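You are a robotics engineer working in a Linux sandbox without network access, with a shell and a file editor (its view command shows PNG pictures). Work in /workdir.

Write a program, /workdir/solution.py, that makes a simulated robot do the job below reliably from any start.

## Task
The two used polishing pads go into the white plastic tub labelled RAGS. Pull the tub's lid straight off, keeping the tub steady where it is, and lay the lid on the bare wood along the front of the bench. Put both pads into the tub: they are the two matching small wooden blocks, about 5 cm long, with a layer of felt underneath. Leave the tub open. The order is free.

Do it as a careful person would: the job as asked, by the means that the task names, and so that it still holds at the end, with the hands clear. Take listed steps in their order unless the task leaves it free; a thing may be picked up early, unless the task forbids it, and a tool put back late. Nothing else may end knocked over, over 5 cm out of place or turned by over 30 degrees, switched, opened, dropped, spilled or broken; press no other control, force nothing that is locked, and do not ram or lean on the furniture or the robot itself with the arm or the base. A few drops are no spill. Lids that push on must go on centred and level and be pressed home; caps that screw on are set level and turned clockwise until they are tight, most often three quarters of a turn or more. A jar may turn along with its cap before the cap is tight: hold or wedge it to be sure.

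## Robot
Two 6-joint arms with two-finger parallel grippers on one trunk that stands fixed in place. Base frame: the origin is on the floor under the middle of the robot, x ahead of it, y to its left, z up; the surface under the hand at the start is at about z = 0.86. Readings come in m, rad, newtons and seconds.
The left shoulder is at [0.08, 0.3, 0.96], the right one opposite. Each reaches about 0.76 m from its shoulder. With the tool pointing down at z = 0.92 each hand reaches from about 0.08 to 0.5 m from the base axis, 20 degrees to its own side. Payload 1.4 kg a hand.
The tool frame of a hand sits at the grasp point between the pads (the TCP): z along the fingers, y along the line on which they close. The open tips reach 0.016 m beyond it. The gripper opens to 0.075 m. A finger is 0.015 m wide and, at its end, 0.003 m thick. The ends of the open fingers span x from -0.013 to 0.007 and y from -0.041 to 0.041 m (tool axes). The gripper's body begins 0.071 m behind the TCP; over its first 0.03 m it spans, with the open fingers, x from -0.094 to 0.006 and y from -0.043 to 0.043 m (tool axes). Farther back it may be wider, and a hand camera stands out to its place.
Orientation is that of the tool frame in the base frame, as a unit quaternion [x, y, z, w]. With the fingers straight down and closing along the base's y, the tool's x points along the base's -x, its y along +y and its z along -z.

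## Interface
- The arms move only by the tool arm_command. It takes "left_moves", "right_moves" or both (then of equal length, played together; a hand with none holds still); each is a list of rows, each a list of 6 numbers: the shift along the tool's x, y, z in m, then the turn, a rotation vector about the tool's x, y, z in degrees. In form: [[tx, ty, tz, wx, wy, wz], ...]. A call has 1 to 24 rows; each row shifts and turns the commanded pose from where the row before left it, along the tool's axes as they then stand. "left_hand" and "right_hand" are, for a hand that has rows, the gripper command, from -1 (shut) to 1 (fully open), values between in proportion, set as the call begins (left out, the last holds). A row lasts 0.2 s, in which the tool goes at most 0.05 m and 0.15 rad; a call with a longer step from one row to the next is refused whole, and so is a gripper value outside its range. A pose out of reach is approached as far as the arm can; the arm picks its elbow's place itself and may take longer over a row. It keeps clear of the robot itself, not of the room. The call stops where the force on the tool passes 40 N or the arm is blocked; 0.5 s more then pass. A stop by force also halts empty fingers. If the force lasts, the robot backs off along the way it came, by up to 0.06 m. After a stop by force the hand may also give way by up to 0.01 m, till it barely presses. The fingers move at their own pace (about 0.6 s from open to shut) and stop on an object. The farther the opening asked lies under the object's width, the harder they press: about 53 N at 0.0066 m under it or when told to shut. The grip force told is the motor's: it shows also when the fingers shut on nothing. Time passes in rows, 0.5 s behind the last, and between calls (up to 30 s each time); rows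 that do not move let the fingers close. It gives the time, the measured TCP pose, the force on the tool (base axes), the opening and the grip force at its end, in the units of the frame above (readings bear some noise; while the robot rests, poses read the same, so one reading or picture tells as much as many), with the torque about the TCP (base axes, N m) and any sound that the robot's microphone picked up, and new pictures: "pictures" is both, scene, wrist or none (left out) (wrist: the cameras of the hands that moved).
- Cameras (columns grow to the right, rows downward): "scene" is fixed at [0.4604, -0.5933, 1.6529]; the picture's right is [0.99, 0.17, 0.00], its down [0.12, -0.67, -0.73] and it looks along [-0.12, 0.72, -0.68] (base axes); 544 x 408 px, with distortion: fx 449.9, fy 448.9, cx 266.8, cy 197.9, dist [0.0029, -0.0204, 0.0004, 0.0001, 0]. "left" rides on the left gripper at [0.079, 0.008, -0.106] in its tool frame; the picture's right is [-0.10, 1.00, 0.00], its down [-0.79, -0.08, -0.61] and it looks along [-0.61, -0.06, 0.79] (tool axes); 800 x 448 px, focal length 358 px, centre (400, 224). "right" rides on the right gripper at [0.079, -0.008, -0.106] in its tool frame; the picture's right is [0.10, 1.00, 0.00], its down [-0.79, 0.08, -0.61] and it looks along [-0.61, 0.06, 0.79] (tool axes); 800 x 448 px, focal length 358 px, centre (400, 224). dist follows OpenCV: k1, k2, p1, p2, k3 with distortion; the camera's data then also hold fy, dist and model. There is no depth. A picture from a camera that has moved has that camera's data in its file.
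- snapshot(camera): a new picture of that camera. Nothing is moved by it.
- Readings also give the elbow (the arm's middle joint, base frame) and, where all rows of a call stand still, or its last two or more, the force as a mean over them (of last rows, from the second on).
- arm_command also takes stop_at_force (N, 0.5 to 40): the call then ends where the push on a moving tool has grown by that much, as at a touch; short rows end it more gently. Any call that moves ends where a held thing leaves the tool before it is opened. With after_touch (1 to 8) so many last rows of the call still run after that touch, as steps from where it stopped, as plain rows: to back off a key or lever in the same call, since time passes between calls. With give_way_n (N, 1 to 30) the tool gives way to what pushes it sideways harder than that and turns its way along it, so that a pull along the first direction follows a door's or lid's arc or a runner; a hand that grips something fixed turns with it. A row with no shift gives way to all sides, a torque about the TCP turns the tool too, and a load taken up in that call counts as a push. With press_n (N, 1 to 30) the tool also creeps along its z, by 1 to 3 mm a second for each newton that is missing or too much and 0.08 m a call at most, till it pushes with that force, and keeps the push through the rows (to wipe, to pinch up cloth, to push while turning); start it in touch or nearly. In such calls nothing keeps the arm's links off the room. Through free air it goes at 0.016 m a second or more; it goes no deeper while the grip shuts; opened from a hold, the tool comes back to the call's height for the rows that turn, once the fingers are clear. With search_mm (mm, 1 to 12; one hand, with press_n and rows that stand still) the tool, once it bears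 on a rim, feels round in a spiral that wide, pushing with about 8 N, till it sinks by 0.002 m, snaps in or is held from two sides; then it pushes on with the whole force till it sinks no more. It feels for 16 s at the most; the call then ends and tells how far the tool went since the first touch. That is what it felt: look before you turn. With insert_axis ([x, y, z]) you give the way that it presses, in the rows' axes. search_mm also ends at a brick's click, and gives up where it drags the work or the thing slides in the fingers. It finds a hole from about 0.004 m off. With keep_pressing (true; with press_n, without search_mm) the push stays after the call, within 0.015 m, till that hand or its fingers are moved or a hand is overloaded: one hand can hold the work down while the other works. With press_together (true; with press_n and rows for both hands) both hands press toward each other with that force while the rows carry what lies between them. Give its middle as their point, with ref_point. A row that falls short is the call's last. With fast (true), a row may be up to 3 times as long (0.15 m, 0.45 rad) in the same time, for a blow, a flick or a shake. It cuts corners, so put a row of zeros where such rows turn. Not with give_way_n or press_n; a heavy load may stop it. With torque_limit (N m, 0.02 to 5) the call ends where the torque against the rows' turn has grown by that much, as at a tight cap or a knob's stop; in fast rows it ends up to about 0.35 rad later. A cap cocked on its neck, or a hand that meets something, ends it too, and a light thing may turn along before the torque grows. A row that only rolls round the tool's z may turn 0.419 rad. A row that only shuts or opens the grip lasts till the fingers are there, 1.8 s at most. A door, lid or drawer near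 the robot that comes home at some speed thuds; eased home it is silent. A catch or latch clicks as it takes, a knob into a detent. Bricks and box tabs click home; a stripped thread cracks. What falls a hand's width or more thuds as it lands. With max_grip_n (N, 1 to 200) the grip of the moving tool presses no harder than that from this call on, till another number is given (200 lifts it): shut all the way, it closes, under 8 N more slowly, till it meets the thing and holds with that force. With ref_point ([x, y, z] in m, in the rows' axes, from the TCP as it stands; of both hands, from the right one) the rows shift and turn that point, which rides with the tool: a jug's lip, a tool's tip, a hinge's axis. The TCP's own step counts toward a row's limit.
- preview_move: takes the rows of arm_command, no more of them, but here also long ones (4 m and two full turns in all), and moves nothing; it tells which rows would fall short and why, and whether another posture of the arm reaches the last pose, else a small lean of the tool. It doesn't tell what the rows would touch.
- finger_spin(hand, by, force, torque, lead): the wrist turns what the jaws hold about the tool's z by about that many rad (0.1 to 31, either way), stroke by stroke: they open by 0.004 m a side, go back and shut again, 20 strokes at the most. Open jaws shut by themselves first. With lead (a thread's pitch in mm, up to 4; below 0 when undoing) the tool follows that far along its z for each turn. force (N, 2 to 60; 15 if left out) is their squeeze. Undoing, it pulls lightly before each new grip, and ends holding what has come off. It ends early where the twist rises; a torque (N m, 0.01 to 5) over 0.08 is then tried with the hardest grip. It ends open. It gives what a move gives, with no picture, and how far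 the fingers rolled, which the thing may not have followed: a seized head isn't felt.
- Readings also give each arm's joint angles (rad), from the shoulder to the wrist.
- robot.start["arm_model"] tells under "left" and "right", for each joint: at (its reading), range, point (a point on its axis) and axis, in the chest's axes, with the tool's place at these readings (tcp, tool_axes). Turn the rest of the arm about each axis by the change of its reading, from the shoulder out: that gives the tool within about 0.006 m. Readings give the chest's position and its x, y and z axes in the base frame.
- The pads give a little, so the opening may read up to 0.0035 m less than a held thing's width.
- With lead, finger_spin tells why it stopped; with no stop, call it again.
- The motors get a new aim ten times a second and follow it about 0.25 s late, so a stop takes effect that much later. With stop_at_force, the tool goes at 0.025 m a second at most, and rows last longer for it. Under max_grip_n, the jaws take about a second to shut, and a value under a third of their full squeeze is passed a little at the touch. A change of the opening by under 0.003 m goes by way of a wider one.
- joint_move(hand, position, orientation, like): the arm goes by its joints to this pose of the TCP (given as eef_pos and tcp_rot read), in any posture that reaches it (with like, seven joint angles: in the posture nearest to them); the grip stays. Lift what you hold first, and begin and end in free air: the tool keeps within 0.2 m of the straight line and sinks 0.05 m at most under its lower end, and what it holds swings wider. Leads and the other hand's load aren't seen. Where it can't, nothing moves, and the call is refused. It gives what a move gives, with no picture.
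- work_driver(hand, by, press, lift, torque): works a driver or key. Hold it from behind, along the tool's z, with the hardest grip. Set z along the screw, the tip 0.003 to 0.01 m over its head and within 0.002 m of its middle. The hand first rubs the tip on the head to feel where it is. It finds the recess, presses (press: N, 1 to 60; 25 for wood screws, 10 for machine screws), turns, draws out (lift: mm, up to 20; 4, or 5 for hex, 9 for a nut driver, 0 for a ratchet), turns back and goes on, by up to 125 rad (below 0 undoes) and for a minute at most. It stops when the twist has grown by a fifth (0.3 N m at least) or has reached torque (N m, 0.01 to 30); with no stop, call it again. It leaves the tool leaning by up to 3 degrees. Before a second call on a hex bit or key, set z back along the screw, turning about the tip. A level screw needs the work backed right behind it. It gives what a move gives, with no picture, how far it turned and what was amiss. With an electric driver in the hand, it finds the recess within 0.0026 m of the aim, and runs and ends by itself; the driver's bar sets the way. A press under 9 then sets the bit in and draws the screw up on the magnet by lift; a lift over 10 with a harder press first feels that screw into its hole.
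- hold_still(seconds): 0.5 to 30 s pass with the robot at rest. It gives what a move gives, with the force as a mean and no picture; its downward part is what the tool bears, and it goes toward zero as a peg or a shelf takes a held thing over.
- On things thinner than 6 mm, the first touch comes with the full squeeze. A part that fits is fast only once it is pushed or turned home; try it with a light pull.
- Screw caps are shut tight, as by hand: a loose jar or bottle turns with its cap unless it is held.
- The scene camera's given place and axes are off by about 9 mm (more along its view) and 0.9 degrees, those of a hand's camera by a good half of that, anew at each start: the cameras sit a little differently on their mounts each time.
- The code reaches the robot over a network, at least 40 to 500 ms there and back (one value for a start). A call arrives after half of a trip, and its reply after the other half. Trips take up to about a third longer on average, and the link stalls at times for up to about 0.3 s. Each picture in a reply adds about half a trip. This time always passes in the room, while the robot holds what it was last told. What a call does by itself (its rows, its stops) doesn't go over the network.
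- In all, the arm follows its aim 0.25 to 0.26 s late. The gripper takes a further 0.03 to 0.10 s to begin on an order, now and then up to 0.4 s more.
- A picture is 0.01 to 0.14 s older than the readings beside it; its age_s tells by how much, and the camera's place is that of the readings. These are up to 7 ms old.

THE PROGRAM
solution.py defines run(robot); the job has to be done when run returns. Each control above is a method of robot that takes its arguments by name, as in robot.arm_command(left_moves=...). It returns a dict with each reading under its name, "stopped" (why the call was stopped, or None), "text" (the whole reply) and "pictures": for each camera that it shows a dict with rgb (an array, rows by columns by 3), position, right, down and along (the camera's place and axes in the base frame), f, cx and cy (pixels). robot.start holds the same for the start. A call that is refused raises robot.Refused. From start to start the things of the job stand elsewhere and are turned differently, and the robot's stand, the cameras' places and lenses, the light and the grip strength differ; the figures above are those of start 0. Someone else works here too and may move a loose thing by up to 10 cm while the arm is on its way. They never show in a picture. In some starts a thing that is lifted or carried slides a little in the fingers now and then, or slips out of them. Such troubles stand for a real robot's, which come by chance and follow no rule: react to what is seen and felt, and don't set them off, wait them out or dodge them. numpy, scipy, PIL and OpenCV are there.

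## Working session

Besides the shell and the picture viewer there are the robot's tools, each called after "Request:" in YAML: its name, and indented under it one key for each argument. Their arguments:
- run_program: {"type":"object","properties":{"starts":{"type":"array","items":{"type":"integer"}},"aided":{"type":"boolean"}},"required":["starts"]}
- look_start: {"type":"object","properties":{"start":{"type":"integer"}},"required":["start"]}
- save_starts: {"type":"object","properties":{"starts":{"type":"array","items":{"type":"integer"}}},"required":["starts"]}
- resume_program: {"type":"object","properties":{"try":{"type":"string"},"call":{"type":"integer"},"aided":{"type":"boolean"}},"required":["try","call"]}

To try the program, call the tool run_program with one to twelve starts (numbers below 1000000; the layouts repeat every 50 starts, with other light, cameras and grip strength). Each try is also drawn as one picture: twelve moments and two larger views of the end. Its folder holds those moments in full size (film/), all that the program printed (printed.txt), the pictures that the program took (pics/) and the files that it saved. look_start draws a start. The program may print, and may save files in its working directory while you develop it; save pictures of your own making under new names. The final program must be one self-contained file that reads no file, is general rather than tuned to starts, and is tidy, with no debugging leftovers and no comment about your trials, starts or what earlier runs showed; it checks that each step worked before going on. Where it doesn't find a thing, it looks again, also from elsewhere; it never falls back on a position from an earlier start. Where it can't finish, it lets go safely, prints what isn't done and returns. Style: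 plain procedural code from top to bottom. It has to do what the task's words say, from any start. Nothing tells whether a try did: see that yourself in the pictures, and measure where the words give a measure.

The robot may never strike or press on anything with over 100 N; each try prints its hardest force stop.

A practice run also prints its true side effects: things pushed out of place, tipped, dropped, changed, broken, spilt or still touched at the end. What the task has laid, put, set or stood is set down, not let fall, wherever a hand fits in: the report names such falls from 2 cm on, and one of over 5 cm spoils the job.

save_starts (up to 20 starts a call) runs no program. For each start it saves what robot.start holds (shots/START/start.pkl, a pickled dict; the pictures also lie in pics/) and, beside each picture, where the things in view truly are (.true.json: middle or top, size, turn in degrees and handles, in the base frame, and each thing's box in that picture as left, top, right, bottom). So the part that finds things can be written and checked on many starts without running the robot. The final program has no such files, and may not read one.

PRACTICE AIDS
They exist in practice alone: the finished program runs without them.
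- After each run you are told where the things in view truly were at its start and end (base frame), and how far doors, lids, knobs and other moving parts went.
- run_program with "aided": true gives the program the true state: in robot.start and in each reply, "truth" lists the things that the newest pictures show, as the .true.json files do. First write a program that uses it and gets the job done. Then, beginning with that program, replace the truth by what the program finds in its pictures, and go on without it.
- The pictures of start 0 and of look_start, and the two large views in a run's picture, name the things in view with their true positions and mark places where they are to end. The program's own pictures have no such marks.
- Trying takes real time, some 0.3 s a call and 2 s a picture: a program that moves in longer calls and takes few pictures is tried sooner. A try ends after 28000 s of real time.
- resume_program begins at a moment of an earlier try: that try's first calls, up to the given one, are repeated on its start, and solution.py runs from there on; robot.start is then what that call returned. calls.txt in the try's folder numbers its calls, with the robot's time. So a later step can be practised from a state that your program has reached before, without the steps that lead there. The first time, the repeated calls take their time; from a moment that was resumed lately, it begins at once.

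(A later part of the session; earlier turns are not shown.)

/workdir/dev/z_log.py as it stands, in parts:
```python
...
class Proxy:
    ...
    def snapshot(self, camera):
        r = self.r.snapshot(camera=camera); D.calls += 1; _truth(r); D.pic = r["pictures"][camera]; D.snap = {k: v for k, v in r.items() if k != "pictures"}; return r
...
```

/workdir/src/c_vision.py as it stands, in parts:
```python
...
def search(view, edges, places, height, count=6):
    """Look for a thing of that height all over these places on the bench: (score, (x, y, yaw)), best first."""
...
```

```bash
cd /workdir && sed -n 1,110p src/a_geometry.py; cat dev/z_log.py; cat dev/build.sh; cat dev/sum.sh
```

```text
"""Open the RAGS tub, lay its lid on the bare wood and put the two polishing pads into it.

The tub is wider than a gripper opens, so both hands steady it by pressing on opposite walls.
One of them eases the lid up from under its brim, takes it by its edge and lifts it off.
Things are found by fitting their outlines to pictures; the same fits tell where the soft arms truly are.
The state of the job is kept in one namespace, s. Lengths are in m, angles in rad and forces in N.
"""
from collections import namedtuple
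from contextlib import suppress
from itertools import chain
from types import SimpleNamespace

import cv2
import numpy as np
from scipy.spatial.transform import Rotation

UP = np.array([0.0, 0.0, 1.0])
BENCH = 0.86
STRIP_DEPTH = 0.24
NEAREST_STRIP = 0.44
TUB_HALF = np.array([0.064, 0.047])
TUB_HEIGHT = 0.15
RIM = BENCH + TUB_HEIGHT
LID_HALF = np.array([0.068, 0.050])
LID_THICKNESS = 0.007
PAD_SIZE = np.array([0.052, 0.032, 0.028])
TUB_SCORE = 0.38
ASKEW_SCORE = 0.32
LID_SCORE = 0.55
PAD_SCORE = 0.28

SIDE = {"left": 1, "right": -1}
OTHER = {"left": "right", "right": "left"}
FULL_OPENING = 0.075
EMPTY_OPENING = 0.0026
FULL_GRIP = 200
FINGER_POINTS = 28
TIP = np.array([0.002, 0.0, 0.0155])
WRIST_TO_TCP = np.array([0.044, 0.0, 0.1663])
LINKS = np.array([0.264, 0.2523, 0.074])
ELBOW_BEND = 0.2404
JOINT_LOW = np.array([-2.5, -1.536, ELBOW_BEND + 0.2, -1.536, -1.536, -2.06])
JOINT_HIGH = np.array([2.5, 2.06, 3.05, 1.536, 1.536, 2.06])
JOINT_STIFFNESS = np.array([80.0, 80.0, 80.0, 10.0, 10.0, 10.0])
JOINT_TORQUE = np.array([12.0, 12.0, 12.0, 1.9, 2.3, 2.0])


class Setback(Exception):
    """A step did not work out; the message says what was seen or felt."""


# ---------------------------------------------------------------- geometry


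def spin(axis, angle):
    """Rotation matrices about a coordinate axis (0, 1 or 2) for an array of angles."""
    angle = np.asarray(angle, float)
    i, j = (axis + 1) % 3, (axis + 2) % 3
    R = np.zeros(angle.shape + (3, 3))
    R[..., axis, axis] = 1
    R[..., i, i] = R[..., j, j] = np.cos(angle)
    R[..., j, i] = np.sin(angle)
    R[..., i, j] = -np.sin(angle)
    return R


def turn(vector):
    return Rotation.from_rotvec(vector).as_matrix()


def turn_vector(R):
    return Rotation.from_matrix(R).as_rotvec()


def heading(angle):
    return spin(2, angle)[..., 0]


def wrap(angle, period=2 * np.pi):
    return (angle + period / 2) % period - period / 2


def length(v):
    return np.linalg.norm(v, axis=-1)


def combinations(*values):
    return [v.ravel() for v in np.meshgrid(*values, indexing="ij")]


def attitude(azimuth, pitch, roll=0.0):
    """Tool axes with the fingers toward azimuth, pitch below level; at roll 0 the camera is underneath."""
    return spin(2, azimuth) @ spin(1, np.pi / 2 + pitch) @ spin(2, roll)


def place(p, R, points):
    """Points given in the frames (p, R), in base axes; p and R may be batches."""
    return p[..., None, :] + points @ np.swapaxes(R, -1, -2)


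def on_bench(thing, height=0.0):
    """The point above a thing that stands at (x, y, yaw)."""
    return np.array([thing[0], thing[1], BENCH]) + np.multiply.outer(height, UP)


def outside(points, thing, half, corner):
    """Signed distance, seen from above, to a rounded rectangle at (x, y, yaw)."""
    d = np.abs((points - on_bench(thing)) @ spin(2, thing[2])[:, :2]) - half + corner
    return length(np.maximum(d, 0)) + np.minimum(d.max(-1), 0) - corner



# ======== development add-on
import pickle, time, traceback
from PIL import Image
np.set_printoptions(precision=3, suppress=True, linewidth=200)
D = SimpleNamespace(n=0, calls=0, truth={}, s=None, depth=0, t=0)
def log(*a):
    with open("log.txt", "a") as f: print(f"[{D.calls} t={D.t:.0f}]", *a, file=f)
def _truth(r):
    for t in r.get("truth") or []: D.truth[t["name"]] = t
def T(name):
    t = D.truth.get(name)
    return None if t is None else np.r_[t["centre"][:2], np.radians(t["yaw"])]
def things():
    return " ".join(f"{k[-7:]}:{D.truth[k]['centre']}y{D.truth[k]['yaw']:.0f}t{D.truth[k]['tilt']}" for k in ("white tub", "white tub lid", "felt oil pad", "felt wax pad") if k in D.truth)
class Proxy:
    def __init__(self, robot): self.r = robot; self.start = robot.start; self.Refused = robot.Refused; _truth(robot.start)
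    def snapshot(self, camera):
        r = self.r.snapshot(camera=camera); D.calls += 1; _truth(r); D.pic = r["pictures"][camera]; D.snap = {k: v for k, v in r.items() if k != "pictures"}; return r
    def arm_command(self, **kw):
        r = self.r.arm_command(**kw); D.calls += 1; D.t = r["t"]
        if "out of reach" in r["text"]: log("   !", [l for l in r["text"].splitlines() if "out of reach" in l])
        if r["stopped"] or r.get("heard"): log("   !", r["stopped"], r.get("heard"))
        return r
    def joint_move(self, **kw):
        r = self.r.joint_move(**kw); D.calls += 1; D.t = r["t"]; log("  rebase", kw["hand"], r["stopped"]); return r
    def __getattr__(self, k): return getattr(self.r, k)
def state(s):
    return {k: v for k, v in vars(s).items() if k not in ("robot", "scene", "reading", "views", "tub_edges", "brace")} | {"reading": {k: v for k, v in s.reading.items() if k != "pictures"}}
_take_view = take_view
def take_view(s, camera, target=None):
    v = _take_view(s, camera, target); D.n += 1
    pickle.dump(dict(pic=D.pic, camera=camera, target=target, s=state(s), truth=dict(D.truth), snap=D.snap, stage=D.stage), open(f"v{D.n:02d}.pkl", "wb"))
    D.view = v
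    return v
_sight = sight
def sight(s, hand, view, edges, guesses, *a, **k):
    t0 = time.process_time(); score, rel = _sight(s, hand, view, edges, guesses, *a, **k)
    here = seen_place(s, hand, rel); M = rel[1] @ tool_pose(s, hand)[1].T
    names = ["felt oil pad", "felt wax pad"] if edges is pad_edges else ["white tub"]
    tr = min([T(n) for n in names if T(n) is not None] or [here], key=lambda t: length((t - here)[:2]))
    log(f"  v{D.n:02d} sight {hand} {edges.__name__} score {score:.2f} h {rel[0][2]:.3f} at {here} vs truth {((here - tr)[:2] * 1000).round()} {np.degrees(wrap(here[2] - tr[2], np.pi)):.0f}deg dz {(rel[0][2] + BENCH - tool_pose(s, hand)[0][2]) * 1000:.1f} tilt {np.degrees(np.arccos(M[2, 2])):.1f} ({time.process_time() - t0:.1f}s)")
    im = D.pic["rgb"].copy(); m = view.hidden > 0; im[m] = (im[m] * 0.7 + [0, 0, 50]).astype(np.uint8)
    cam = rel[0] + rel[1] @ s.mount[hand][0], rel[1] @ s.mount[hand][1]
    for u in project(view, edges(cam[0])[0], cam): cv2.circle(im, tuple(int(round(v)) for v in np.clip(u, -999, 9999)), 1, (0, 255, 0), -1)
    Image.fromarray(im).save(f"v{D.n:02d}.png")
    return score, rel
D.stage = ""
def traced(name, look):
    f = globals()[name]
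    def g(s, *a, **k):
        log(name, *[x for x in a if isinstance(x, (str, float))]); D.stage = name
        pickle.dump((state(s), [x for x in a if isinstance(x, np.ndarray)]), open(f"s{D.calls}_{name}.pkl", "wb"))
        try:
            return f(s, *a, **k)
        except Setback as e:
            log("  SETBACK in", name, e); raise
        finally:
            if look and AIDED: s.robot.snapshot(camera="scene"); log("  after", name, things(), "w", [round(opening_of(s, h), 4) for h in SIDE])
    globals()[name] = g
for _n, _l in (("look_for_tub", 0), ("look_over_bench", 0), ("brace_tub", 1), ("loosen_lid", 1), ("push_lid_back", 1), ("lid_juts_out", 0), ("pinch_lid", 0), ("lift_lid", 1), ("draw_lid", 1), ("lay_lid", 1), ("pick_pad", 1), ("stow_pad", 1)):
    if _n in globals(): traced(_n, _l)
_plan_brace = plan_brace
def plan_brace(s):
    P = _plan_brace(s)
    log("  plan", f"{P.cost:.2f}", P.hand, {h: (round(np.degrees(wrap(s.tub[2] + f * np.pi / 2))), "skew", round(np.degrees(np.arcsin(np.cross(wall(s, f)[0], R[:, 2])[2]))), "pitch", float(round(-R[2, 2], 2)), "roll", round(R[2, 1]), "shift", float(round(sh, 3)), "half", float(wall(s, f)[1])) for h, (f, R, sh, _) in P.holds.items()})
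    return P
_press = press
def press(s, rests, forces, *a, **k):
    _press(s, rests, forces, *a, **k)
    log("  press", {h: ((tool_pose(s, h)[0] + tool_pose(s, h)[1] @ TIP - arm_pose(h, rests[h])[0] - arm_pose(h, rests[h])[1] @ TIP) * 1000).round(1) for h in rests}, {h: np.round(s.reading[h + "_wrist_force"]) for h in rests})
_set_grip = set_grip
def set_grip(s, hand, opening, *a, **k):
    _set_grip(s, hand, opening, *a, **k)
    log("  grip", hand, round(opening, 3), "->", opening_of(s, hand), s.reading[hand + "_grip_force"], "true tcp", true_pose(s, hand)[0].round(4))
_plan_lay = plan_lay
def plan_lay(s, *a):
    spot = _plan_lay(s, *a); log("  lay at", spot, "strip", round(s.strip, 3)); return spot
_find_pads = find_pads
def find_pads(s, view, places, least):
    D.fits = None; pads = _find_pads(s, view, places, least)
    tr = [T(n) for n in ("felt oil pad", "felt wax pad") if T(n) is not None]
    def err(p):
        e = min([np.r_[(p - t)[:2] * 1000, np.degrees(wrap(p[2] - t[2], np.pi))].round() for t in tr] or [np.full(3, 999)], key=lambda e: length(e[:2]))
        return e if length(e[:2]) < 45 else f"FALSE{p.round(2)}"
    log(f"  v{D.n:02d} pads {len(pads)}:", *[f"{a:.2f}{err(b)}" for a, b in (D.fits or [])[:4]])
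    return pads
_search = search
def search(view, edges, *a, **k):
    D.fits = _search(view, edges, *a, **k)
    if edges is not pad_edges and D.fits: log(f"  v{D.n:02d} search", edges.__name__, [round(float(a), 2) for a, b in D.fits[:3]], D.fits[0][1])
    return D.fits
_play = play
def play(s, paths, rest=1, openings=None, **k):
    before = {h: (arm_angles(h, *s.aim[h]), posture(s, h)) for h in SIDE}
    _play(s, paths, rest, openings, **k)
    with open("moves.txt", "a") as f:
        for h in SIDE:
            print(D.calls, D.stage or "-", h, len(paths[h][0]) if h in paths else 0, rest, *np.r_[before[h][0], before[h][1], arm_angles(h, *s.aim[h]), posture(s, h)].round(5), file=f)
_settle = settle
def settle(s, goals, *a, **k):
    n = D.calls; _settle(s, goals, *a, **k)
    log("  settle", D.calls - n, {h: ((true_pose(s, h)[0] - g[0]) * 1000).round() for h, g in goals.items()})
_plan_grasp = plan_grasp
def plan_grasp(s, hand, *a):
    g = _plan_grasp(s, hand, *a); log("  grasp", hand, f"cost {g.cost:.2f} az {g.azimuth:.2f} pitch {g.pitch:.2f} w {g.width}"); return g
_plan_release = plan_release
def plan_release(s, hand, *a):
    g = _plan_release(s, hand, *a); log("  release", hand, f"cost {g.cost:.2f} depth {g.above[2] - g.p[2] - 0.055:.3f} pitch {-np.arcsin(g.R[2, 2]):.2f}"); return g
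_run = run
def run(robot):
    global AIDED
    AIDED = "truth" in robot.start
    try:
        _run(Proxy(robot))
    except Exception:
        log(traceback.format_exc()); print("CRASH", traceback.format_exc()[-400:])
    log("end", things())
_take_hold = take_hold
def take_hold(s, hand, name, *a, **k):
    _take_hold(s, hand, name, *a, **k)
    if name == "pad" and AIDED:
        s.robot.snapshot(camera=hand); Image.fromarray(D.pic["rgb"]).save(f"g{D.calls}.png"); log("  held", things())
#!/bin/bash
cd /workdir; cat src/[a-y]_*.py "$@" > solution.py; python3 -c "import ast;ast.parse(open('solution.py').read())"; wc -l solution.py
#!/bin/bash
# short summary of runs: dev/sum.sh 036
cd /workdir; for d in runs/$1_*; do echo "== $d"; grep -h "SETBACK\|  ! \|plan \|Error\| end " $d/log.txt | grep -v "None thud" | sed 's/np.float64//g; s/'"'"'//g' | cut -c1-${2:-210}; done
```

```bash
cd /workdir && ls runs | tail -15; grep -v "search\|grasp\|release" runs/079_start94/log.txt | sed 's/np.float64//g; s/array//g; s/'"'"'//g' | cut -c1-210 | sed -n 1,75p
```

```text
077_start158
077_start172
078_start40
078_start41
078_start42
078_start43
078_start44
078_start45
078_start46
078_start47
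078_start48
078_start49
079_start144
079_start44
079_start94
[2 t=2] look_for_tub
[5 t=8] look_over_bench
[7 t=11]   v03 sight right shut_tub_edges score 0.56 h 0.226 at [0.535 0.046 0.778] vs truth [-0.  8.] 2deg dz 6.0 tilt 2.7 (1.7s)
[7 t=11]   v03 pads 2: 0.53[ 4. -2.  1.] 0.51[ 4.  5. -0.] 0.23FALSE[0.57 0.18 2.94] 0.20FALSE[0.53 0.19 1.48]
[7 t=11]   plan 1.29 left {left: (-48, skew, -5, pitch, -0.06, roll, -1, shift, 0.014, half, 0.047), right: (132, skew, -54, pitch, -0.0, roll, 1, shift, -0.014, half, 0.047)}
[7 t=11] brace_tub
[10 t=24]   v04 sight left shut_tub_edges score 0.44 h 0.144 at [0.545 0.034 0.732] vs truth [10. -4.] -1deg dz 5.3 tilt 3.0 (2.6s)
[11 t=24]   v05 sight right shut_tub_edges score 0.68 h 0.125 at [0.538 0.049 0.74 ] vs truth [ 3. 11.] -1deg dz -1.8 tilt 3.3 (2.9s)
[13 t=34]   settle 2 {left: ([-0.,  0., -1.]), right: ([-1.,  0.,  1.])}
[14 t=34]   v06 sight left shut_tub_edges score 0.46 h 0.137 at [0.546 0.032 0.73 ] vs truth [11. -6.] -1deg dz 4.4 tilt 3.9 (0.7s)
[15 t=34]   v07 sight right shut_tub_edges score 0.62 h 0.129 at [0.535 0.049 0.731] vs truth [ 0. 11.] -1deg dz -3.7 tilt 3.1 (0.7s)
[16 t=34]   after brace_tub ite tub:[0.535, 0.038, 0.935]y-137t0 tub lid:[0.535, 0.038, 1.014]y-137t0 oil pad:[0.497, -0.323, 0.874]y-109t0 wax pad:[0.408, -0.097, 0.874]y-25t0 w [0.0046, 0.0049]
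[16 t=34] loosen_lid
[19 t=41]   settle 3 {left: ([-1., -2.,  1.]), right: ([0., 0., 1.])}
[21 t=43]   settle 2 {left: ([-0., -0.,  2.]), right: ([ 2., -2., -1.])}
[22 t=45]   press {left: ([0.5, 0.3, 0.4]), right: ([-1.2,  1. , -0.7])} {left: ([-5.,  3., -1.]), right: ([-2., -5.,  1.])}
[23 t=47]   press {left: ([ 1.7, -0.1,  1.4]), right: ([-3.9,  3.1, -4.4])} {left: ([-4.,  5., -0.]), right: ([ 1., -6.,  0.])}
[24 t=48]   grip left 0.011 -> 0.0114 0.0 true tcp [0.511 0.097 1.004]
[25 t=49]   grip left 0.015 -> 0.0156 0.1 true tcp [0.511 0.098 1.005]
[26 t=50]   grip left 0.02 -> 0.0205 0.1 true tcp [0.512 0.097 1.006]
[27 t=52]   press {left: ([1.6, 0.1, 5.6]), right: ([-1.5,  0.8, -3.1])} {left: ([-2.,  1., -1.]), right: ([-5., -3.,  0.])}
[28 t=54]   press {left: ([1.3, 0.2, 1.5]), right: ([ 0.2, -0.7, -1.2])} {left: ([ 1., -1., -1.]), right: ([-2., -2., -1.])}
[30 t=56]   grip left 0.004 -> 0.0049 0.1 true tcp [0.504 0.102 0.996]
[32 t=58]   settle 2 {left: ([ 0.,  0., -1.]), right: ([1., 0., 0.])}
[33 t=59]   settle 1 {left: ([-0.,  0.,  2.]), right: ([ 1., -1.,  1.])}
[34 t=61]   press {left: ([0.5, 0. , 0.3]), right: ([-0.8,  1.9, -2.7])} {left: ([-2.,  3.,  0.]), right: ([ 4., -2.,  1.])}
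[35 t=63]   press {left: ([3.2, 0.7, 4.3]), right: ([ -4.7,   3.5, -10.3])} {left: ([-8.,  7.,  0.]), right: ([ 4., -6.,  1.])}
[36 t=64]   grip left 0.011 -> 0.0106 0.0 true tcp [0.513 0.098 1.007]
[37 t=65]   grip left 0.015 -> 0.0144 0.1 true tcp [0.513 0.099 1.008]
[38 t=66]   grip left 0.02 -> 0.0201 0.0 true tcp [0.513 0.099 1.011]
[39 t=68]   press {left: ([2.2, 1. , 7.9]), right: ([-0.6,  0. , -8.9])} {left: ([0., 2., 1.]), right: ([ 3., -2., -0.])}
[40 t=70]   press {left: ([1.9, 0.7, 5.7]), right: ([ 0.8, -0.9, -4.7])} {left: ([-0.,  1., -0.]), right: ([ 1.,  0., -0.])}
[42 t=72]   grip left 0.004 -> 0.003 0.0 true tcp [0.505 0.103 0.998]
[45 t=76]   settle 3 {left: ([ 0., -1., -0.]), right: ([ 0.,  2., -0.])}
[47 t=78]   settle 2 {left: ([-0., -0.,  2.]), right: ([ 2., -0.,  2.])}
[48 t=80]   press {left: ([0.9, 0.2, 0.4]), right: ([-1.7,  1.3, -5.6])} {left: ([-2.,  3.,  0.]), right: ([-1., -4.,  1.])}
[49 t=82]   press {left: ([ 2.1, -0.2,  1.1]), right: ([ -3.9,   3.5, -10.7])} {left: ([-7.,  8.,  0.]), right: ([ 1., -8.,  1.])}
[50 t=83]   grip left 0.011 -> 0.0106 0.0 true tcp [0.512 0.097 1.004]
[51 t=84]   grip left 0.015 -> 0.0148 0.1 true tcp [0.512 0.098 1.007]
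[52 t=86]   grip left 0.02 -> 0.0194 0.0 true tcp [0.512 0.098 1.008]
[53 t=87]   press {left: ([2. , 0.2, 7. ]), right: ([ 0.3, -0.2, -7.7])} {left: ([-2.,  0.,  1.]), right: ([ 1., -2., -1.])}
[54 t=89]   press {left: ([2. , 0.5, 5.5]), right: ([ 1.6, -1. , -4.5])} {left: ([-0., -0.,  2.]), right: ([-5., -1.,  0.])}
[56 t=91]   grip left 0.004 -> 0.0034 0.1 true tcp [0.505 0.102 0.996]
[59 t=95]   settle 3 {left: ([-1.,  0., -0.]), right: ([ 1., -1., -5.])}
[60 t=97]   settle 1 {left: ([1., 2., 0.]), right: ([ 2., -1.,  1.])}
[61 t=98]   press {left: ([ 0.5, -0.2,  0.3]), right: ([-1.4,  1.5, -0.9])} {left: ([-4.,  3.,  0.]), right: ([ 3., -3.,  1.])}
[62 t=100]   press {left: ([2.6, 0.7, 2.7]), right: ([-3.8,  3.6, -8.4])} {left: ([-8.,  6., -0.]), right: ([ 5., -7.,  2.])}
[63 t=101]   grip left 0.011 -> 0.0114 0.0 true tcp [0.514 0.1   1.004]
[64 t=102]   grip left 0.015 -> 0.0152 0.0 true tcp [0.514 0.1   1.006]
[65 t=104]   grip left 0.02 -> 0.0201 0.1 true tcp [0.514 0.1   1.007]
[66 t=105]   press {left: ([2.2, 0.8, 6.9]), right: ([-0.8,  0.4, -6.4])} {left: ([-0.,  1.,  1.]), right: ([ 3., -0., -1.])}
[67 t=107]   press {left: ([1.5, 0.8, 5.7]), right: ([ 0.5, -0.6, -3.5])} {left: ([-2.,  1.,  0.]), right: ([ 1.,  0., -0.])}
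[69 t=109]   grip left 0.004 -> 0.0046 0.1 true tcp [0.509 0.103 1.   ]
[72 t=113]   settle 3 {left: ([-1., -0.,  0.]), right: ([-1.,  0., -1.])}
[74 t=116]   settle 2 {left: ([ 0., -1.,  0.]), right: ([ 2., -1., -2.])}
[75 t=118]   press {left: ([ 0.3, -0.2,  0.4]), right: ([-1.5,  1.2, -3.1])} {left: ([-5.,  2.,  1.]), right: ([ 2., -3.,  1.])}
[76 t=119]   press {left: ([ 7.7,  0.5, 18.9]), right: ([-12. ,   8.9, -20.8])} {left: ([-7.,  7.,  0.]), right: ([ 5., -9., -0.])}
[77 t=121]   press {left: ([ 3.3, -2.6, 16.6]), right: ([ -2.3,   2.8, -19.5])} {left: ([ 1., -0.,  2.]), right: ([ 5.,  3., -2.])}
[77 t=121]   SETBACK in loosen_lid the fingers are sliding on the tubs walls
[78 t=121]   after loosen_lid ite tub:[0.526, 0.069, 0.946]y-135t37 tub lid:[0.561, 0.035, 1.007]y-136t37 oil pad:[0.497, -0.323, 0.874]y-109t0 wax pad:[0.408, -0.097, 0.874]y-25t0 w [0.0046, 0.0049]
[78 t=121] look_for_tub
[80 t=125]   press {right: ([-0.1,  0.6, -0.7])} {right: ([-2., -0.,  1.])}
[84 t=136] look_over_bench
[86 t=140]   v09 sight right shut_tub_edges score 0.56 h 0.227 at [0.534 0.066 0.626] vs truth [2. 7.] -0deg dz 6.4 tilt 2.4 (1.6s)
[86 t=140]   v09 pads 2: 0.53[17. -6.  7.] 0.50[ 7. -1.  1.] 0.21FALSE[0.47 0.12 1.61] 0.20FALSE[0.53 0.19 1.62]
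[86 t=140]   plan 1.67 left {left: (-54, skew, 0, pitch, -0.06, roll, -1, shift, 0.014, half, 0.047), right: (126, skew, -42, pitch, 0.1, roll, 1, shift, -0.014, half, 0.047)}
[86 t=140] brace_tub
[89 t=153]   v10 sight left shut_tub_edges score 0.42 h 0.138 at [0.541 0.054 0.569] vs truth [ 9. -5.] -3deg dz 3.9 tilt 3.3 (3.2s)
[90 t=153]   v11 sight right shut_tub_edges score 0.62 h 0.127 at [0.533 0.068 0.621] vs truth [1. 9.] -0deg dz 0.1 tilt 3.5 (3.3s)
[92 t=163]   settle 2 {left: ([-1.,  1., -1.]), right: ([ 0., -1., -0.])}
[93 t=163]   v12 sight left shut_tub_edges score 0.44 h 0.146 at [0.548 0.05  0.608] vs truth [16. -9.] -1deg dz 12.0 tilt 2.0 (0.7s)
[94 t=163]   v13 sight right shut_tub_edges score 0.62 h 0.129 at [0.531 0.069 0.62 ] vs truth [-1. 10.] -0deg dz -1.9 tilt 3.6 (0.7s)
[95 t=163]   after brace_tub ite tub:[0.532, 0.059, 0.935]y-144t0 tub lid:[0.534, 0.056, 1.014]y-145t0 oil pad:[0.497, -0.323, 0.874]y-109t0 wax pad:[0.408, -0.097, 0.874]y-25t0 w [0.0046, 0.0049]
[95 t=163] loosen_lid
[97 t=169]   settle 2 {left: ([ 0., -1.,  0.]), right: ([ 1., -1., -1.])}
```

```bash
cd /workdir && grep -v "search\|grasp\|release" runs/079_start144/log.txt | sed 's/np.float64//g; s/array//g; s/'"'"'//g' | cut -c1-210 | sed -n 1,34p; grep -n "def press" -A28 src/b_motion.py; grep -n "def set_grip" -A22 src/b_motion.py
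```

```text
[2 t=2] look_for_tub
[5 t=7] look_over_bench
[7 t=12]   v03 sight right shut_tub_edges score 0.56 h 0.202 at [0.536 0.046 0.766] vs truth [1. 8.] 1deg dz -17.1 tilt 1.7 (1.8s)
[7 t=12]   v03 pads 2: 0.45[-7.  7.  1.] 0.42[-6. -4.  1.] 0.23[ 2.  6. 88.] 0.21[-13.  17. -72.]
[7 t=12]   plan 1.62 left {left: (-46, skew, -5, pitch, -0.06, roll, -1, shift, 0.014, half, 0.047), right: (134, skew, -47, pitch, 0.2, roll, 1, shift, -0.014, half, 0.047)}
[7 t=12] brace_tub
[10 t=24]   v04 sight left shut_tub_edges score 0.49 h 0.151 at [0.55  0.029 0.735] vs truth [15. -9.] -1deg dz 11.6 tilt 2.2 (2.7s)
[11 t=24]   v05 sight right shut_tub_edges score 0.54 h 0.156 at [0.536 0.051 0.753] vs truth [ 1. 13.] 0deg dz 4.4 tilt 3.4 (2.9s)
[13 t=34]   settle 2 {left: ([ 0.,  0., -1.]), right: ([-1., -1., -1.])}
[14 t=34]   v06 sight left shut_tub_edges score 0.51 h 0.135 at [0.553 0.031 0.725] vs truth [18. -7.] -1deg dz 9.1 tilt 3.5 (0.7s)
[15 t=34]   v07 sight right shut_tub_edges score 0.66 h 0.128 at [0.533 0.048 0.753] vs truth [-2. 10.] 0deg dz 0.0 tilt 3.1 (0.7s)
[16 t=34]   after brace_tub ite tub:[0.535, 0.038, 0.935]y-137t0 tub lid:[0.535, 0.038, 1.014]y-137t0 oil pad:[0.497, -0.323, 0.874]y-109t0 wax pad:[0.408, -0.097, 0.874]y-25t0 w [0.0032, 0.0032]
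[16 t=34] loosen_lid
[17 t=38]   settle 1 {left: ([-1., -0.,  1.]), right: ([1., 0., 0.])}
[19 t=41]   settle 2 {left: ([1., 2., 1.]), right: ([ 5., -3.,  6.])}
[20 t=43]   press {left: ([1.2, 0.8, 0.2]), right: ([-0.9,  0.1, -2.1])} {left: ([-3.,  3., -0.]), right: ([ 3., -3., -0.])}
[21 t=45]   press {left: ([1.6, 0.9, 0.4]), right: ([-2.3,  0.8, -5.2])} {left: ([-6.,  4.,  1.]), right: ([ 4., -5.,  2.])}
[22 t=46]    ! None pop
[22 t=46]   grip left 0.011 -> 0.0111 0.0 true tcp [0.513 0.099 1.001]
[23 t=47]   grip left 0.018 -> 0.0181 0.0 true tcp [0.514 0.099 1.002]
[24 t=49]   press {left: ([2.6, 1.5, 2.6]), right: ([ 0.5, -0.9, -3.8])} {left: ([-2.,  2., -0.]), right: ([-5., -2., -1.])}
[25 t=50]   press {left: ([1.2, 1.5, 0.7]), right: ([ 2. , -1.5,  0.2])} {left: ([ 0.,  0., -0.]), right: ([-7., -1., -0.])}
[26 t=50]   after loosen_lid ite tub:[0.539, 0.035, 0.935]y-142t0 tub lid:[0.54, 0.035, 1.017]y-141t3 oil pad:[0.497, -0.323, 0.874]y-109t0 wax pad:[0.408, -0.097, 0.874]y-25t0 w [0.0181, 0.0032]
[27 t=52]   grip left 0.004 -> 0.0042 0.1 true tcp [0.512 0.099 1.   ]
[28 t=53] draw_lid
[31 t=56]   settle 2 {left: ([ 1.,  1., -1.])}
[32 t=57]   settle 1 {left: ([-0.,  1.,  0.])}
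[33 t=61]   grip left 0 -> 0.0063 13.4 true tcp [0.511 0.094 1.016]
[35 t=63]   settle 2 {left: ([ 0., -1.,  4.])}
[37 t=67]   settle 2 {left: ([-1.,  0.,  2.])}
[38 t=68]   grip left 0.026 -> 0.0262 0.0 true tcp [0.495 0.11  1.024]
[39 t=68]   after draw_lid ite tub:[0.54, 0.033, 0.935]y-139t0 tub lid:[0.525, 0.045, 1.015]y-141t2 oil pad:[0.497, -0.323, 0.874]y-109t0 wax pad:[0.408, -0.097, 0.874]y-25t0 w [0.0262, 0.0032]
[39 t=68] lift_lid
[41 t=71]   settle 1 {left: ([ 0., -0.,  0.])}
111:def press(s, rests, forces):
112-    """Command the hands so far past the postures in which they rest that they push with these forces."""
113-    paths = {}
114-    for hand, q in rests.items():
115-        loaded = in_range(q + joint_torques(hand, q, forces[hand]) / JOINT_STIFFNESS)
116-        paths[hand] = arm_pose(hand, np.linspace(arm_angles(hand, *s.aim[hand]), loaded, 6)[1:])[:2]
117-    play(s, paths)
118-
119-
120-def clearance(s, hand, q):
121-    """How much of the room that it needs an arm has in these postures: 1 or more is enough."""
122-    centres, radii = arm_spheres(hand, q, opening_of(s, hand), s.load[hand])
123-    centres = centres + s.error[hand][0]
124-    others, other_radii = arm_spheres(OTHER[hand], posture(s, OTHER[hand]), opening_of(s, OTHER[hand]))
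125-    near = slice(FINGER_POINTS - 4, None)
126-    between = length(centres[..., ::2, None, :] - others[near]) - radii[::2, None] - other_radii[near]
127-    gaps = [room_gap(s, centres, radii).min(-1) / 0.035, pads_gap(s.pads, centres, radii).min(-1) / 0.03,
128-            between.min((-1, -2)) / 0.04, slack(q) / 0.1]
129-    if s.tub is not None:
130-        gaps.append(tub_gap(s, centres, radii).min(-1) / 0.055)
131-    if len(s.load[hand]):
132-        carried = centres[..., -8 - len(s.load[hand]):-8, 0].mean(-1)
133-        gaps.append((carried - s.strip + STRIP_DEPTH / 2) / 0.06)
134-    return np.min(gaps, 0)
135-
136-
137-def route(s, hand, first, last):
138-    """The shortest chain of postures from first to last that keeps as clear as its ends allow."""
139-    needed = np.minimum(clearance(s, hand, np.array([first, last])) - 0.05, 1)
85:def set_grip(s, hand, opening, rest=3, force=FULL_GRIP):
86-    shift_hand(s, hand, np.zeros(3), rest=rest, openings={hand: opening}, max_grip_n=force)
87-
88-
89-def settle(s, goals, step=0.008, tries=3, near=0.0015):
90-    """Bring the hands to true poses, leading each joint's command by what its sag and friction hold back."""
91-    for _ in range(tries):
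92-        aims, before = {}, {}
93-        for hand, pose in goals.items():
94-            p, R = aim_at(s, hand, *pose)
95-            here, axes = tool_pose(s, hand)
96-            if length(p - here) > near or length(turn_vector(axes.T @ R)) > 0.02:
97-                wanted, before[hand] = arm_angles(hand, p, R), posture(s, hand)
98-                lag = np.clip(arm_angles(hand, *s.aim[hand]) - before[hand], -0.05, 0.05)
99-                way, friction = wanted - before[hand], stiction(hand, wanted)
100-                s.sag[hand] = np.clip(s.sag[hand], lag - friction, lag + friction)
101-                lead = np.where(np.abs(way) < 0.0015, lag, s.sag[hand] + np.sign(way) * friction)
102-                aims[hand] = arm_pose(hand, wanted + lead)[:2]
103-        if not aims:
104-            return
105-        glide(s, aims, step)
106-        for hand, q in before.items():
107-            moved, lag = posture(s, hand) - q, arm_angles(hand, *s.aim[hand]) - posture(s, hand)
```

```bash
cd /workdir && grep -v "search\|grasp\|release\|settle" runs/079_start94/log.txt | sed 's/np.float64//g; s/array//g; s/'"'"'//g' | awk 'NR>58' | grep -v "grip left 0.01[15] \|grip left 0.004" | cut -c1-170 | sed -n 1,90p
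```

```text
[93 t=163]   v12 sight left shut_tub_edges score 0.44 h 0.146 at [0.548 0.05  0.608] vs truth [16. -9.] -1deg dz 12.0 tilt 2.0 (0.7s)
[94 t=163]   v13 sight right shut_tub_edges score 0.62 h 0.129 at [0.531 0.069 0.62 ] vs truth [-1. 10.] -0deg dz -1.9 tilt 3.6 (0.7s)
[95 t=163]   after brace_tub ite tub:[0.532, 0.059, 0.935]y-144t0 tub lid:[0.534, 0.056, 1.014]y-145t0 oil pad:[0.497, -0.323, 0.874]y-109t0 wax pad:[0.408, -0.097, 0.874
[95 t=163] loosen_lid
[100 t=173]   press {left: ([ 0.2, -0.2,  0.2]), right: ([-0.4,  0.4,  0.1])} {left: ([-5.,  3.,  0.]), right: ([ 1., -4.,  2.])}
[101 t=175]   press {left: ([ 0.2, -0.4,  0.3]), right: ([-1.3,  2. ,  0.5])} {left: ([-4.,  6., -0.]), right: ([ 5., -4.,  1.])}
[104 t=178]   grip left 0.02 -> 0.0201 0.0 true tcp [0.514 0.123 1.004]
[105 t=180]   press {left: ([0.9, 0.1, 5.7]), right: ([ 0.4, -0.8, -0.2])} {left: ([-3.,  3.,  2.]), right: ([-4., -3.,  1.])}
[106 t=182]   press {left: ([0.9, 0.3, 5.6]), right: ([ 2.2, -2. ,  1.4])} {left: ([-1.,  1.,  1.]), right: ([1., 0., 0.])}
[113 t=191]   press {left: ([ 0.5, -0.3,  0.4]), right: ([-0.1,  1.4, -0.2])} {left: ([-5.,  2.,  1.]), right: ([-2., -4.,  1.])}
[114 t=193]   press {left: ([ 0.7, -1.3,  0.5]), right: ([-2.2,  3.5,  0.4])} {left: ([-9.,  8.,  1.]), right: ([ 8., -6.,  2.])}
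[117 t=196]   grip left 0.02 -> 0.0205 0.0 true tcp [0.514 0.121 1.006]
[118 t=198]   press {left: ([ 0.5, -0.7,  6.9]), right: ([ 0.3, -0.4, -0.1])} {left: ([-3.,  3.,  1.]), right: ([ 0., -2.,  0.])}
[119 t=200]   press {left: ([0.7, 0.1, 6.6]), right: ([ 1. , -1.8, -1. ])} {left: ([-2.,  1.,  1.]), right: ([-5., -1., -1.])}
[127 t=210]   press {left: ([ 0.2, -0.4,  0.3]), right: ([-1. ,  1.1, -0.2])} {left: ([-3.,  3., -1.]), right: ([ 9., -1.,  1.])}
[128 t=211]   press {left: ([ 0.3, -1. ,  0.5]), right: ([-3.2,  3.4, -0.3])} {left: ([-7.,  8.,  0.]), right: ([ 4., -7.,  1.])}
[131 t=215]   grip left 0.02 -> 0.0198 0.1 true tcp [0.514 0.121 1.004]
[132 t=216]   press {left: ([ 0.5, -0. ,  7.2]), right: ([-0.5, -0.8, -1.4])} {left: ([-3.,  2.,  0.]), right: ([-5., -4., -1.])}
[133 t=218]   press {left: ([1.1, 0.8, 5.6]), right: ([ 0.7, -1.6, -1.6])} {left: ([-1.,  1.,  0.]), right: ([3., 1., 0.])}
[141 t=228]   press {left: ([-0.6, -2.3,  0.7]), right: ([-0.7,  1. , -0.4])} {left: ([-5.,  3.,  1.]), right: ([-5., -3.,  1.])}
[142 t=230]   press {left: ([-0.4, -2.8,  0.7]), right: ([-2.6,  3.5,  0.1])} {left: ([-8.,  8., -0.]), right: ([10., -5.,  3.])}
[145 t=233]   grip left 0.02 -> 0.0201 0.0 true tcp [0.514 0.119 1.007]
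[146 t=234]   press {left: ([ 0.3, -2.2,  6.6]), right: ([ 0.3, -0.7, -0.6])} {left: ([-4.,  1.,  1.]), right: ([ 3., -1.,  1.])}
[147 t=236]   press {left: ([ 0.5, -1.8,  6.6]), right: ([ 1.1, -2.2, -2.4])} {left: ([-1.,  1.,  0.]), right: ([ 5.,  2., -2.])}
[155 t=246]   press {left: ([-0.5, -2.5,  0.3]), right: ([-1.5,  0.8, -0.4])} {left: ([-4.,  2., -0.]), right: ([ 6., -1.,  0.])}
[156 t=248]   press {left: ([-0.3, -3.6,  0.5]), right: ([-4.6,  4.3, -0.3])} {left: ([-11.,   9.,   0.]), right: ([10., -8.,  3.])}
[159 t=252]   grip left 0.02 -> 0.0194 0.0 true tcp [0.512 0.119 1.003]
[160 t=254]   press {left: ([-0.2, -2.4,  6.6]), right: ([-1.2, -1.1, -1.1])} {left: ([-7.,  1.,  2.]), right: ([ 3., -1., -0.])}
[161 t=255]   press {left: ([-0.2, -2.3,  6.7]), right: ([ 0.6, -2.2,  0.9])} {left: ([-1.,  0.,  1.]), right: ([-7., -2.,  1.])}
[167 t=263]   press {left: ([ 0.7, -0.8,  0.7]), right: ([-1. ,  0.9, -0.8])} {left: ([-5.,  4.,  2.]), right: ([-1., -3.,  1.])}
[168 t=265]   press {left: ([ 0.5, -1.7,  0.9]), right: ([-3.8,  4.5, -0.4])} {left: ([-10.,  10.,   1.]), right: ([  2., -10.,   2.])}
[171 t=268]   grip left 0.02 -> 0.0201 0.2 true tcp [0.516 0.12  1.006]
[172 t=270]   press {left: ([ 0.9, -1.2,  7.5]), right: ([ 0. , -1.2, -1.6])} {left: ([-2.,  3.,  0.]), right: ([ 2., -0.,  1.])}
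[173 t=272]   press {left: ([ 1. , -1.3,  7. ]), right: ([ 0.6, -1.9, -2.1])} {left: ([0., 1., 0.]), right: ([-4., -1., -1.])}
[175 t=274]   SETBACK in loosen_lid the lid has not come loose
[176 t=274]   after loosen_lid ite tub:[0.541, 0.048, 0.935]y-145t0 tub lid:[0.543, 0.045, 1.014]y-146t0 oil pad:[0.497, -0.323, 0.874]y-109t0 wax pad:[0.408, -0.097, 0.8
[176 t=274] look_for_tub
[181 t=286] look_over_bench
[183 t=290]   v15 sight right shut_tub_edges score 0.57 h 0.227 at [0.545 0.054 0.61 ] vs truth [4. 6.] -0deg dz 6.7 tilt 2.4 (1.7s)
[183 t=290]   v15 pads 2: 0.52[ 5. -1.  1.] 0.48[16. -7.  8.] 0.27FALSE[0.52 0.16 1.62] 0.23FALSE[0.52 0.19 1.67]
[183 t=290]   plan 2.12 left {left: (-55, skew, 0, pitch, -0.06, roll, -1, shift, 0.014, half, 0.047), right: (125, skew, -42, pitch, 0.1, roll, 1, shift, -0.014, half, 0
[183 t=290] brace_tub
[186 t=303]   v16 sight left shut_tub_edges score 0.43 h 0.139 at [0.55  0.045 0.58 ] vs truth [ 9. -3.] -2deg dz 7.7 tilt 1.4 (3.0s)
[187 t=303]   v17 sight right shut_tub_edges score 0.61 h 0.130 at [0.542 0.057 0.607] vs truth [1. 9.] -0deg dz 0.5 tilt 3.3 (2.9s)
[190 t=312]   v18 sight left shut_tub_edges score 0.49 h 0.136 at [0.551 0.045 0.589] vs truth [10. -3.] -1deg dz 7.3 tilt 1.7 (0.8s)
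[191 t=312]   v19 sight right shut_tub_edges score 0.63 h 0.130 at [0.54  0.059 0.603] vs truth [-1. 11.] -0deg dz -1.8 tilt 3.6 (0.7s)
[192 t=312]   after brace_tub ite tub:[0.541, 0.048, 0.935]y-145t0 tub lid:[0.543, 0.046, 1.014]y-146t0 oil pad:[0.497, -0.323, 0.874]y-109t0 wax pad:[0.408, -0.097, 0.87
[192 t=312] loosen_lid
[197 t=322]   press {left: ([ 0.4, -0.4,  0.4]), right: ([-0.6,  2.3,  0. ])} {left: ([-4.,  3.,  1.]), right: ([ 9., -1.,  1.])}
[198 t=324]   press {left: ([ 0.3, -0.9,  0.6]), right: ([-2.1,  3.1, -0.7])} {left: ([-7.,  6.,  0.]), right: ([ 1., -5.,  1.])}
[201 t=327]   grip left 0.02 -> 0.0201 0.0 true tcp [0.526 0.111 1.004]
[202 t=329]   press {left: ([ 1.5, -0.4,  5.5]), right: ([ 0.1,  0. , -0.6])} {left: ([-3.,  2.,  1.]), right: ([ 5., -1., -0.])}
[203 t=331]   press {left: ([ 1.3, -0.1,  5.7]), right: ([ 1.5, -2. , -1.1])} {left: ([-1.,  1.,  0.]), right: ([4., 0., 0.])}
[211 t=342]   press {left: ([ 0.6, -0.4,  0.3]), right: ([-1.1,  1.4,  0.2])} {left: ([-7.,  2.,  2.]), right: ([ 8., -0.,  1.])}
[212 t=343]   press {left: ([ 0.5, -1.4,  0.4]), right: ([-3.2,  3.7,  0.3])} {left: ([-7.,  8.,  1.]), right: ([12., -5.,  2.])}
[215 t=347]   grip left 0.02 -> 0.0198 0.2 true tcp [0.523 0.11  1.003]
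[216 t=348]   press {left: ([ 0.9, -0.9,  6.6]), right: ([-0.1, -0.5,  0. ])} {left: ([-3.,  2.,  1.]), right: ([ 2., -1.,  0.])}
[217 t=350]   press {left: ([ 0.9, -0.7,  6.5]), right: ([ 1.3, -2.3, -0.2])} {left: ([-2.,  0.,  2.]), right: ([-2., -1.,  0.])}
[224 t=359]   press {left: ([ 1. , -0.6,  0.3]), right: ([-0.6,  1.1,  0.2])} {left: ([-6.,  3.,  1.]), right: ([ 8., -1.,  2.])}
[225 t=361]   press {left: ([ 1.5, -1.3,  0.5]), right: ([-2.1,  3.2,  0.2])} {left: ([-8.,  8.,  0.]), right: ([-3., -9.,  2.])}
[228 t=365]   grip left 0.02 -> 0.0198 0.1 true tcp [0.526 0.111 1.005]
[229 t=366]   press {left: ([ 1.2, -0.4,  6. ]), right: ([ 0.8, -1.2, -0.9])} {left: ([-2.,  1.,  1.]), right: ([12.,  1., -1.])}
[230 t=368]   press {left: ([ 1.4, -0.2,  4.9]), right: ([ 2.2, -2.4,  0.7])} {left: ([ 1.,  0., -0.]), right: ([3., 1., 0.])}
[236 t=376]   press {left: ([ 0.8, -0.6,  0.4]), right: ([-0.6,  1. ,  0.4])} {left: ([-6.,  2.,  1.]), right: ([10., -1.,  2.])}
[237 t=378]   press {left: ([ 0.7, -1. ,  0.7]), right: ([-2.5,  3.5,  0.1])} {left: ([-5.,  7.,  1.]), right: ([ 3., -6.,  2.])}
[240 t=381]   grip left 0.02 -> 0.0201 0.0 true tcp [0.524 0.111 1.005]
[241 t=382]   press {left: ([ 1.6, -0.6,  7.4]), right: ([ 0.3, -0.4, -0.5])} {left: ([-2.,  2., -0.]), right: ([ 7., -1.,  0.])}
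[242 t=384]   press {left: ([ 1.5, -0.2,  5.2]), right: ([ 2. , -1.5,  0.6])} {left: ([-1., -0.,  1.]), right: ([4., 1., 0.])}
[249 t=393]   press {left: ([ 1.2, -0.9,  0.3]), right: ([-0.3,  1.1,  0.8])} {left: ([-6.,  4.,  1.]), right: ([ 6., -2.,  2.])}
[250 t=395]   press {left: ([ 1.2, -1.9,  0.5]), right: ([-3.1,  4.7,  0.9])} {left: ([-11.,  10.,   1.]), right: ([ -0., -10.,   2.])}
[253 t=398]   grip left 0.02 -> 0.0201 0.1 true tcp [0.525 0.109 1.007]
[254 t=400]   press {left: ([ 1.2, -1. ,  7.3]), right: ([ 1.3, -0.4,  0.6])} {left: ([-1.,  1.,  0.]), right: ([ 4., -1.,  1.])}
[255 t=402]   press {left: ([ 1.6, -0.1,  4.9]), right: ([ 2.5, -1.9,  2.1])} {left: ([-1., -0.,  1.]), right: ([ 3., -0.,  0.])}
[262 t=410]   press {left: ([ 0.5, -0.5,  0.3]), right: ([-0.7,  1.2, -0.2])} {left: ([-4.,  5.,  1.]), right: ([10., -2.,  1.])}
[263 t=412]   press {left: ([ 0.8, -1.8,  0.7]), right: ([-3.2,  4.6, -0.3])} {left: ([-9., 11.,  0.]), right: ([10., -8.,  3.])}
[266 t=415]   grip left 0.02 -> 0.0201 0.1 true tcp [0.525 0.111 1.004]
[267 t=417]   press {left: ([ 1.4, -0.9,  6.5]), right: ([ 0.5, -0.9, -0.3])} {left: ([-1.,  2.,  1.]), right: ([6., 0., 0.])}
[268 t=419]   press {left: ([ 1.4, -0.6,  5.6]), right: ([ 1.6, -2. , -0.5])} {left: ([-4.,  1.,  2.]), right: ([4., 1., 0.])}
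[270 t=421]   SETBACK in loosen_lid the lid has not come loose
[271 t=421]   after loosen_lid ite tub:[0.549, 0.04, 0.935]y-145t0 tub lid:[0.551, 0.037, 1.014]y-147t0 oil pad:[0.497, -0.323, 0.874]y-109t0 wax pad:[0.408, -0.097, 0.87
[271 t=421] look_for_tub
[276 t=433] look_over_bench
[278 t=438]   v21 sight right shut_tub_edges score 0.54 h 0.230 at [0.552 0.046 0.608] vs truth [3. 6.] -0deg dz 6.0 tilt 2.2 (1.7s)
[278 t=438]   v21 pads 2: 0.53[ 6. -1.  1.] 0.52[19. -6.  8.] 0.21FALSE[0.52 0.19 1.68] 0.20FALSE[0.47 0.11 1.62]
[278 t=438]   plan 2.47 right {right: (35, skew, 0, pitch, -0.06, roll, 1, shift, 0.0, half, 0.064), left: (-145, skew, 65, pitch, 0.3, roll, -1, shift, -0.0, half, 0.064
[278 t=438] brace_tub
[281 t=450]   v22 sight left shut_tub_edges score 0.55 h 0.130 at [0.554 0.033 0.576] vs truth [ 5. -7.] -2deg dz -0.8 tilt 1.4 (2.9s)
[282 t=450]   v23 sight right shut_tub_edges score 0.46 h 0.128 at [0.548 0.043 0.592] vs truth [-1.  3.] -1deg dz -8.0 tilt 1.9 (3.0s)
[285 t=460]   v24 sight left shut_tub_edges score 0.48 h 0.131 at [0.551 0.042 0.563] vs truth [2. 2.] -3deg dz -3.4 tilt 1.4 (0.7s)
[286 t=460]   v25 sight right shut_tub_edges score 0.46 h 0.138 at [0.549 0.042 0.588] vs truth [-0.  2.] -1deg dz -8.5 tilt 1.3 (0.7s)
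```

```bash
cd /workdir && python3 - <<'E'
import glob,re,os
# prising statistics over logged runs: number of tries until first pop
rows=[]
for d in sorted(glob.glob('runs/0[5-7]*_start*')):
    f=d+'/log.txt'
    if not os.path.exists(f): continue
    L=open(f).read().splitlines()
    tries=0; popped=False; plan=None; op=None; dz=[]
    for l in L:
        if ' plan ' in l and plan is None: plan=l
        if re.search(r'grip \w+ 0.011 ->',l): tries+=1
        if 'pop' in l and '!' in l:
            popped=True; break
    if plan is None: continue
    rows.append((d[5:],tries+ (1 if popped else 0),popped,plan))
import collections
print(len(rows), collections.Counter(r[1] for r in rows))
for r in rows:
    if r[1]>=3: print(r[0],r[1],r[2],re.sub(r"np.float64|'","",r[3])[10:200])
E
```

```text
81 Counter({2: 41, 1: 34, 3: 3, 0: 2, 17: 1})
056_start24 3 True  plan 2.81 right {right: (41, skew, 0, pitch, -0.06, roll, 1, shift, 0.0, half, 0.064), left: (-139, skew, 73, pitch, 0.2, roll, -1, shift, -0.0, half, 0.064)}
057_start51 3 True  plan 1.60 left {left: (-65, skew, 10, pitch, -0.06, roll, -1, shift, 0.028, half, 0.047), right: (115, skew, -30, pitch, -0.0, roll, 1, shift, -0.028, half, 0.047)}
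077_start172 3 True  plan 0.63 right {right: (73, skew, 0, pitch, -0.06, roll, 1, shift, 0.0, half, 0.047), left: (-107, skew, 51, pitch, 0.3, roll, -1, shift, -0.0, half, 0.047)}
079_start94 17 True  plan 1.29 left {left: (-48, skew, -5, pitch, -0.06, roll, -1, shift, 0.014, half, 0.047), right: (132, skew, -54, pitch, -0.0, roll, 1, shift, -0.014, half, 0.047)}
```

```bash
cd /workdir && sed -n 20,30p runs/079_start94/calls.txt | cut -c1-160; cat > solution.py <<'E'
from PIL import Image
def run(robot):
    for c in ("left", "scene"):
        r = robot.snapshot(camera=c)
        Image.fromarray(r["pictures"][c]["rgb"]).save(f"peek_{c}.png")
    print(r["left_eef_pos"], r["left_gripper_width"])
    raise SystemExit("inspection only")
E
```

```text
20 42.2 s arm_command
21 43.2 s arm_command
22 45.0 s arm_command
23 46.8 s arm_command
24 48.0 s arm_command
25 49.0 s arm_command
26 50.2 s arm_command
27 52.0 s arm_command
28 53.8 s arm_command
29 54.6 s arm_command
30 55.8 s arm_command
```

Request:
resume_program:
  try: "079_start94"
  call: 26

```text
start 94: the program crashed; ended at 51 s after 2 calls; force stops 0; side effects: rag tub is still touched; picture: runs/080_start94/film.png
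truly, at the start (base frame, m): white tub middle [0.535, 0.038, 0.935], turned -137.0 degrees; bench front strip top [0.505, -0.7, 0.86], turned -90.0 degrees; felt oil pad middle [0.497, -0.323, 0.874], turned -109.0 degrees; felt wax pad middle [0.408, -0.097, 0.874], turned -25.0 degrees; guitar bridge middle [0.695, -0.265, 0.869], turned -10.0 degrees; white tub lid middle [0.535, 0.038, 1.014], turned -137.0 degrees; steel screw dish middle [0.695, -0.165, 0.872], turned -90.0 degrees; green buffing compound bar middle [0.753, -0.318, 0.871], turned -84.0 degrees; pickup selector switch middle [0.75, -0.434, 0.967], turned to -0.0 degrees (shut -22.0, open 22.0); old toothbrush middle [0.765, -0.17, 0.871], turned -88.0 degrees; bone nut blank middle [0.735, 0.045, 0.866], turned -82.0 degrees
truly, at the end (base frame, m): white tub middle [0.538, 0.036, 0.935], turned -138.0 degrees; bench front strip top [0.505, -0.7, 0.86], turned -90.0 degrees; felt wax pad middle [0.408, -0.097, 0.874], turned -25.0 degrees; white tub lid middle [0.54, 0.034, 1.014], turned -139.0 degrees; bone nut blank middle [0.735, 0.045, 0.866], turned -82.0 degrees; oil dish middle [0.695, 0.13, 0.874], turned -90.0 degrees; steel screw dish middle [0.695, -0.165, 0.872], turned -90.0 degrees; low E tuning key middle [0.799, 0.045, 0.922], turned to -0.0 degrees (shut 0.0, open 360.0); A tuning key middle [0.799, 0.08, 0.914], turned to -0.0 degrees (shut 0.0, open 360.0); D tuning key middle [0.799, 0.115, 0.905], turned to -0.0 degrees (shut 0.0, open 360.0); old toothbrush middle [0.765, -0.17, 0.871], turned -88.0 degrees; sanding block middle [0.715, 0.22, 0.878], turned -2.0 degrees; cork neck rest middle [0.849, -0.075, 0.905], turned -90.0 degrees; guitar bridge middle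 [0.695, -0.265, 0.869], turned -10.0 degrees; green buffing compound bar middle [0.753, -0.318, 0.871], turned -84.0 degrees; fret hammer middle [0.775, 0.325, 0.87], turned 0.0 degrees
truly, parts that move: pickup selector switch turns from -22 (shut) to 22 (open) degrees: -0 at the start, -0 to -0 on the way, -0 at the end; low E tuning key turns from 0 (shut) to 360 (open) degrees: -0 at the start, -0 to -0 on the way, -0 at the end; A tuning key turns from 0 (shut) to 360 (open) degrees: -0 at the start, -0 to -0 on the way, -0 at the end; D tuning key turns from 0 (shut) to 360 (open) degrees: -0 at the start, -0 to -0 on the way, -0 at the end
Traceback (most recent call last):
  File "solution.py", line 6, in run
    print(r["left_eef_pos"], r["left_gripper_width"])
          ~^^^^^^^^^^^^^^^^
KeyError: 'left_eef_pos'
```

```bash
cd /workdir && cp dev/final_v2.py solution.py && python3 - <<'E'
from PIL import Image
a=Image.open('runs/080_start94/peek_left.png'); print(a.size)
b=a.crop((280,60,560,340)).resize((840,840),Image.LANCZOS)
W=Image.new('RGB',(1640,840)); W.paste(a,(0,0)); W.paste(b,(800,0))
s=Image.open('runs/080_start94/peek_scene.png'); W.paste(s.crop((220,20,480,200)).resize((560,388),Image.LANCZOS),(0,450))
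W.save('dev/peek94.png')
E
```

```text
(800, 448)
```

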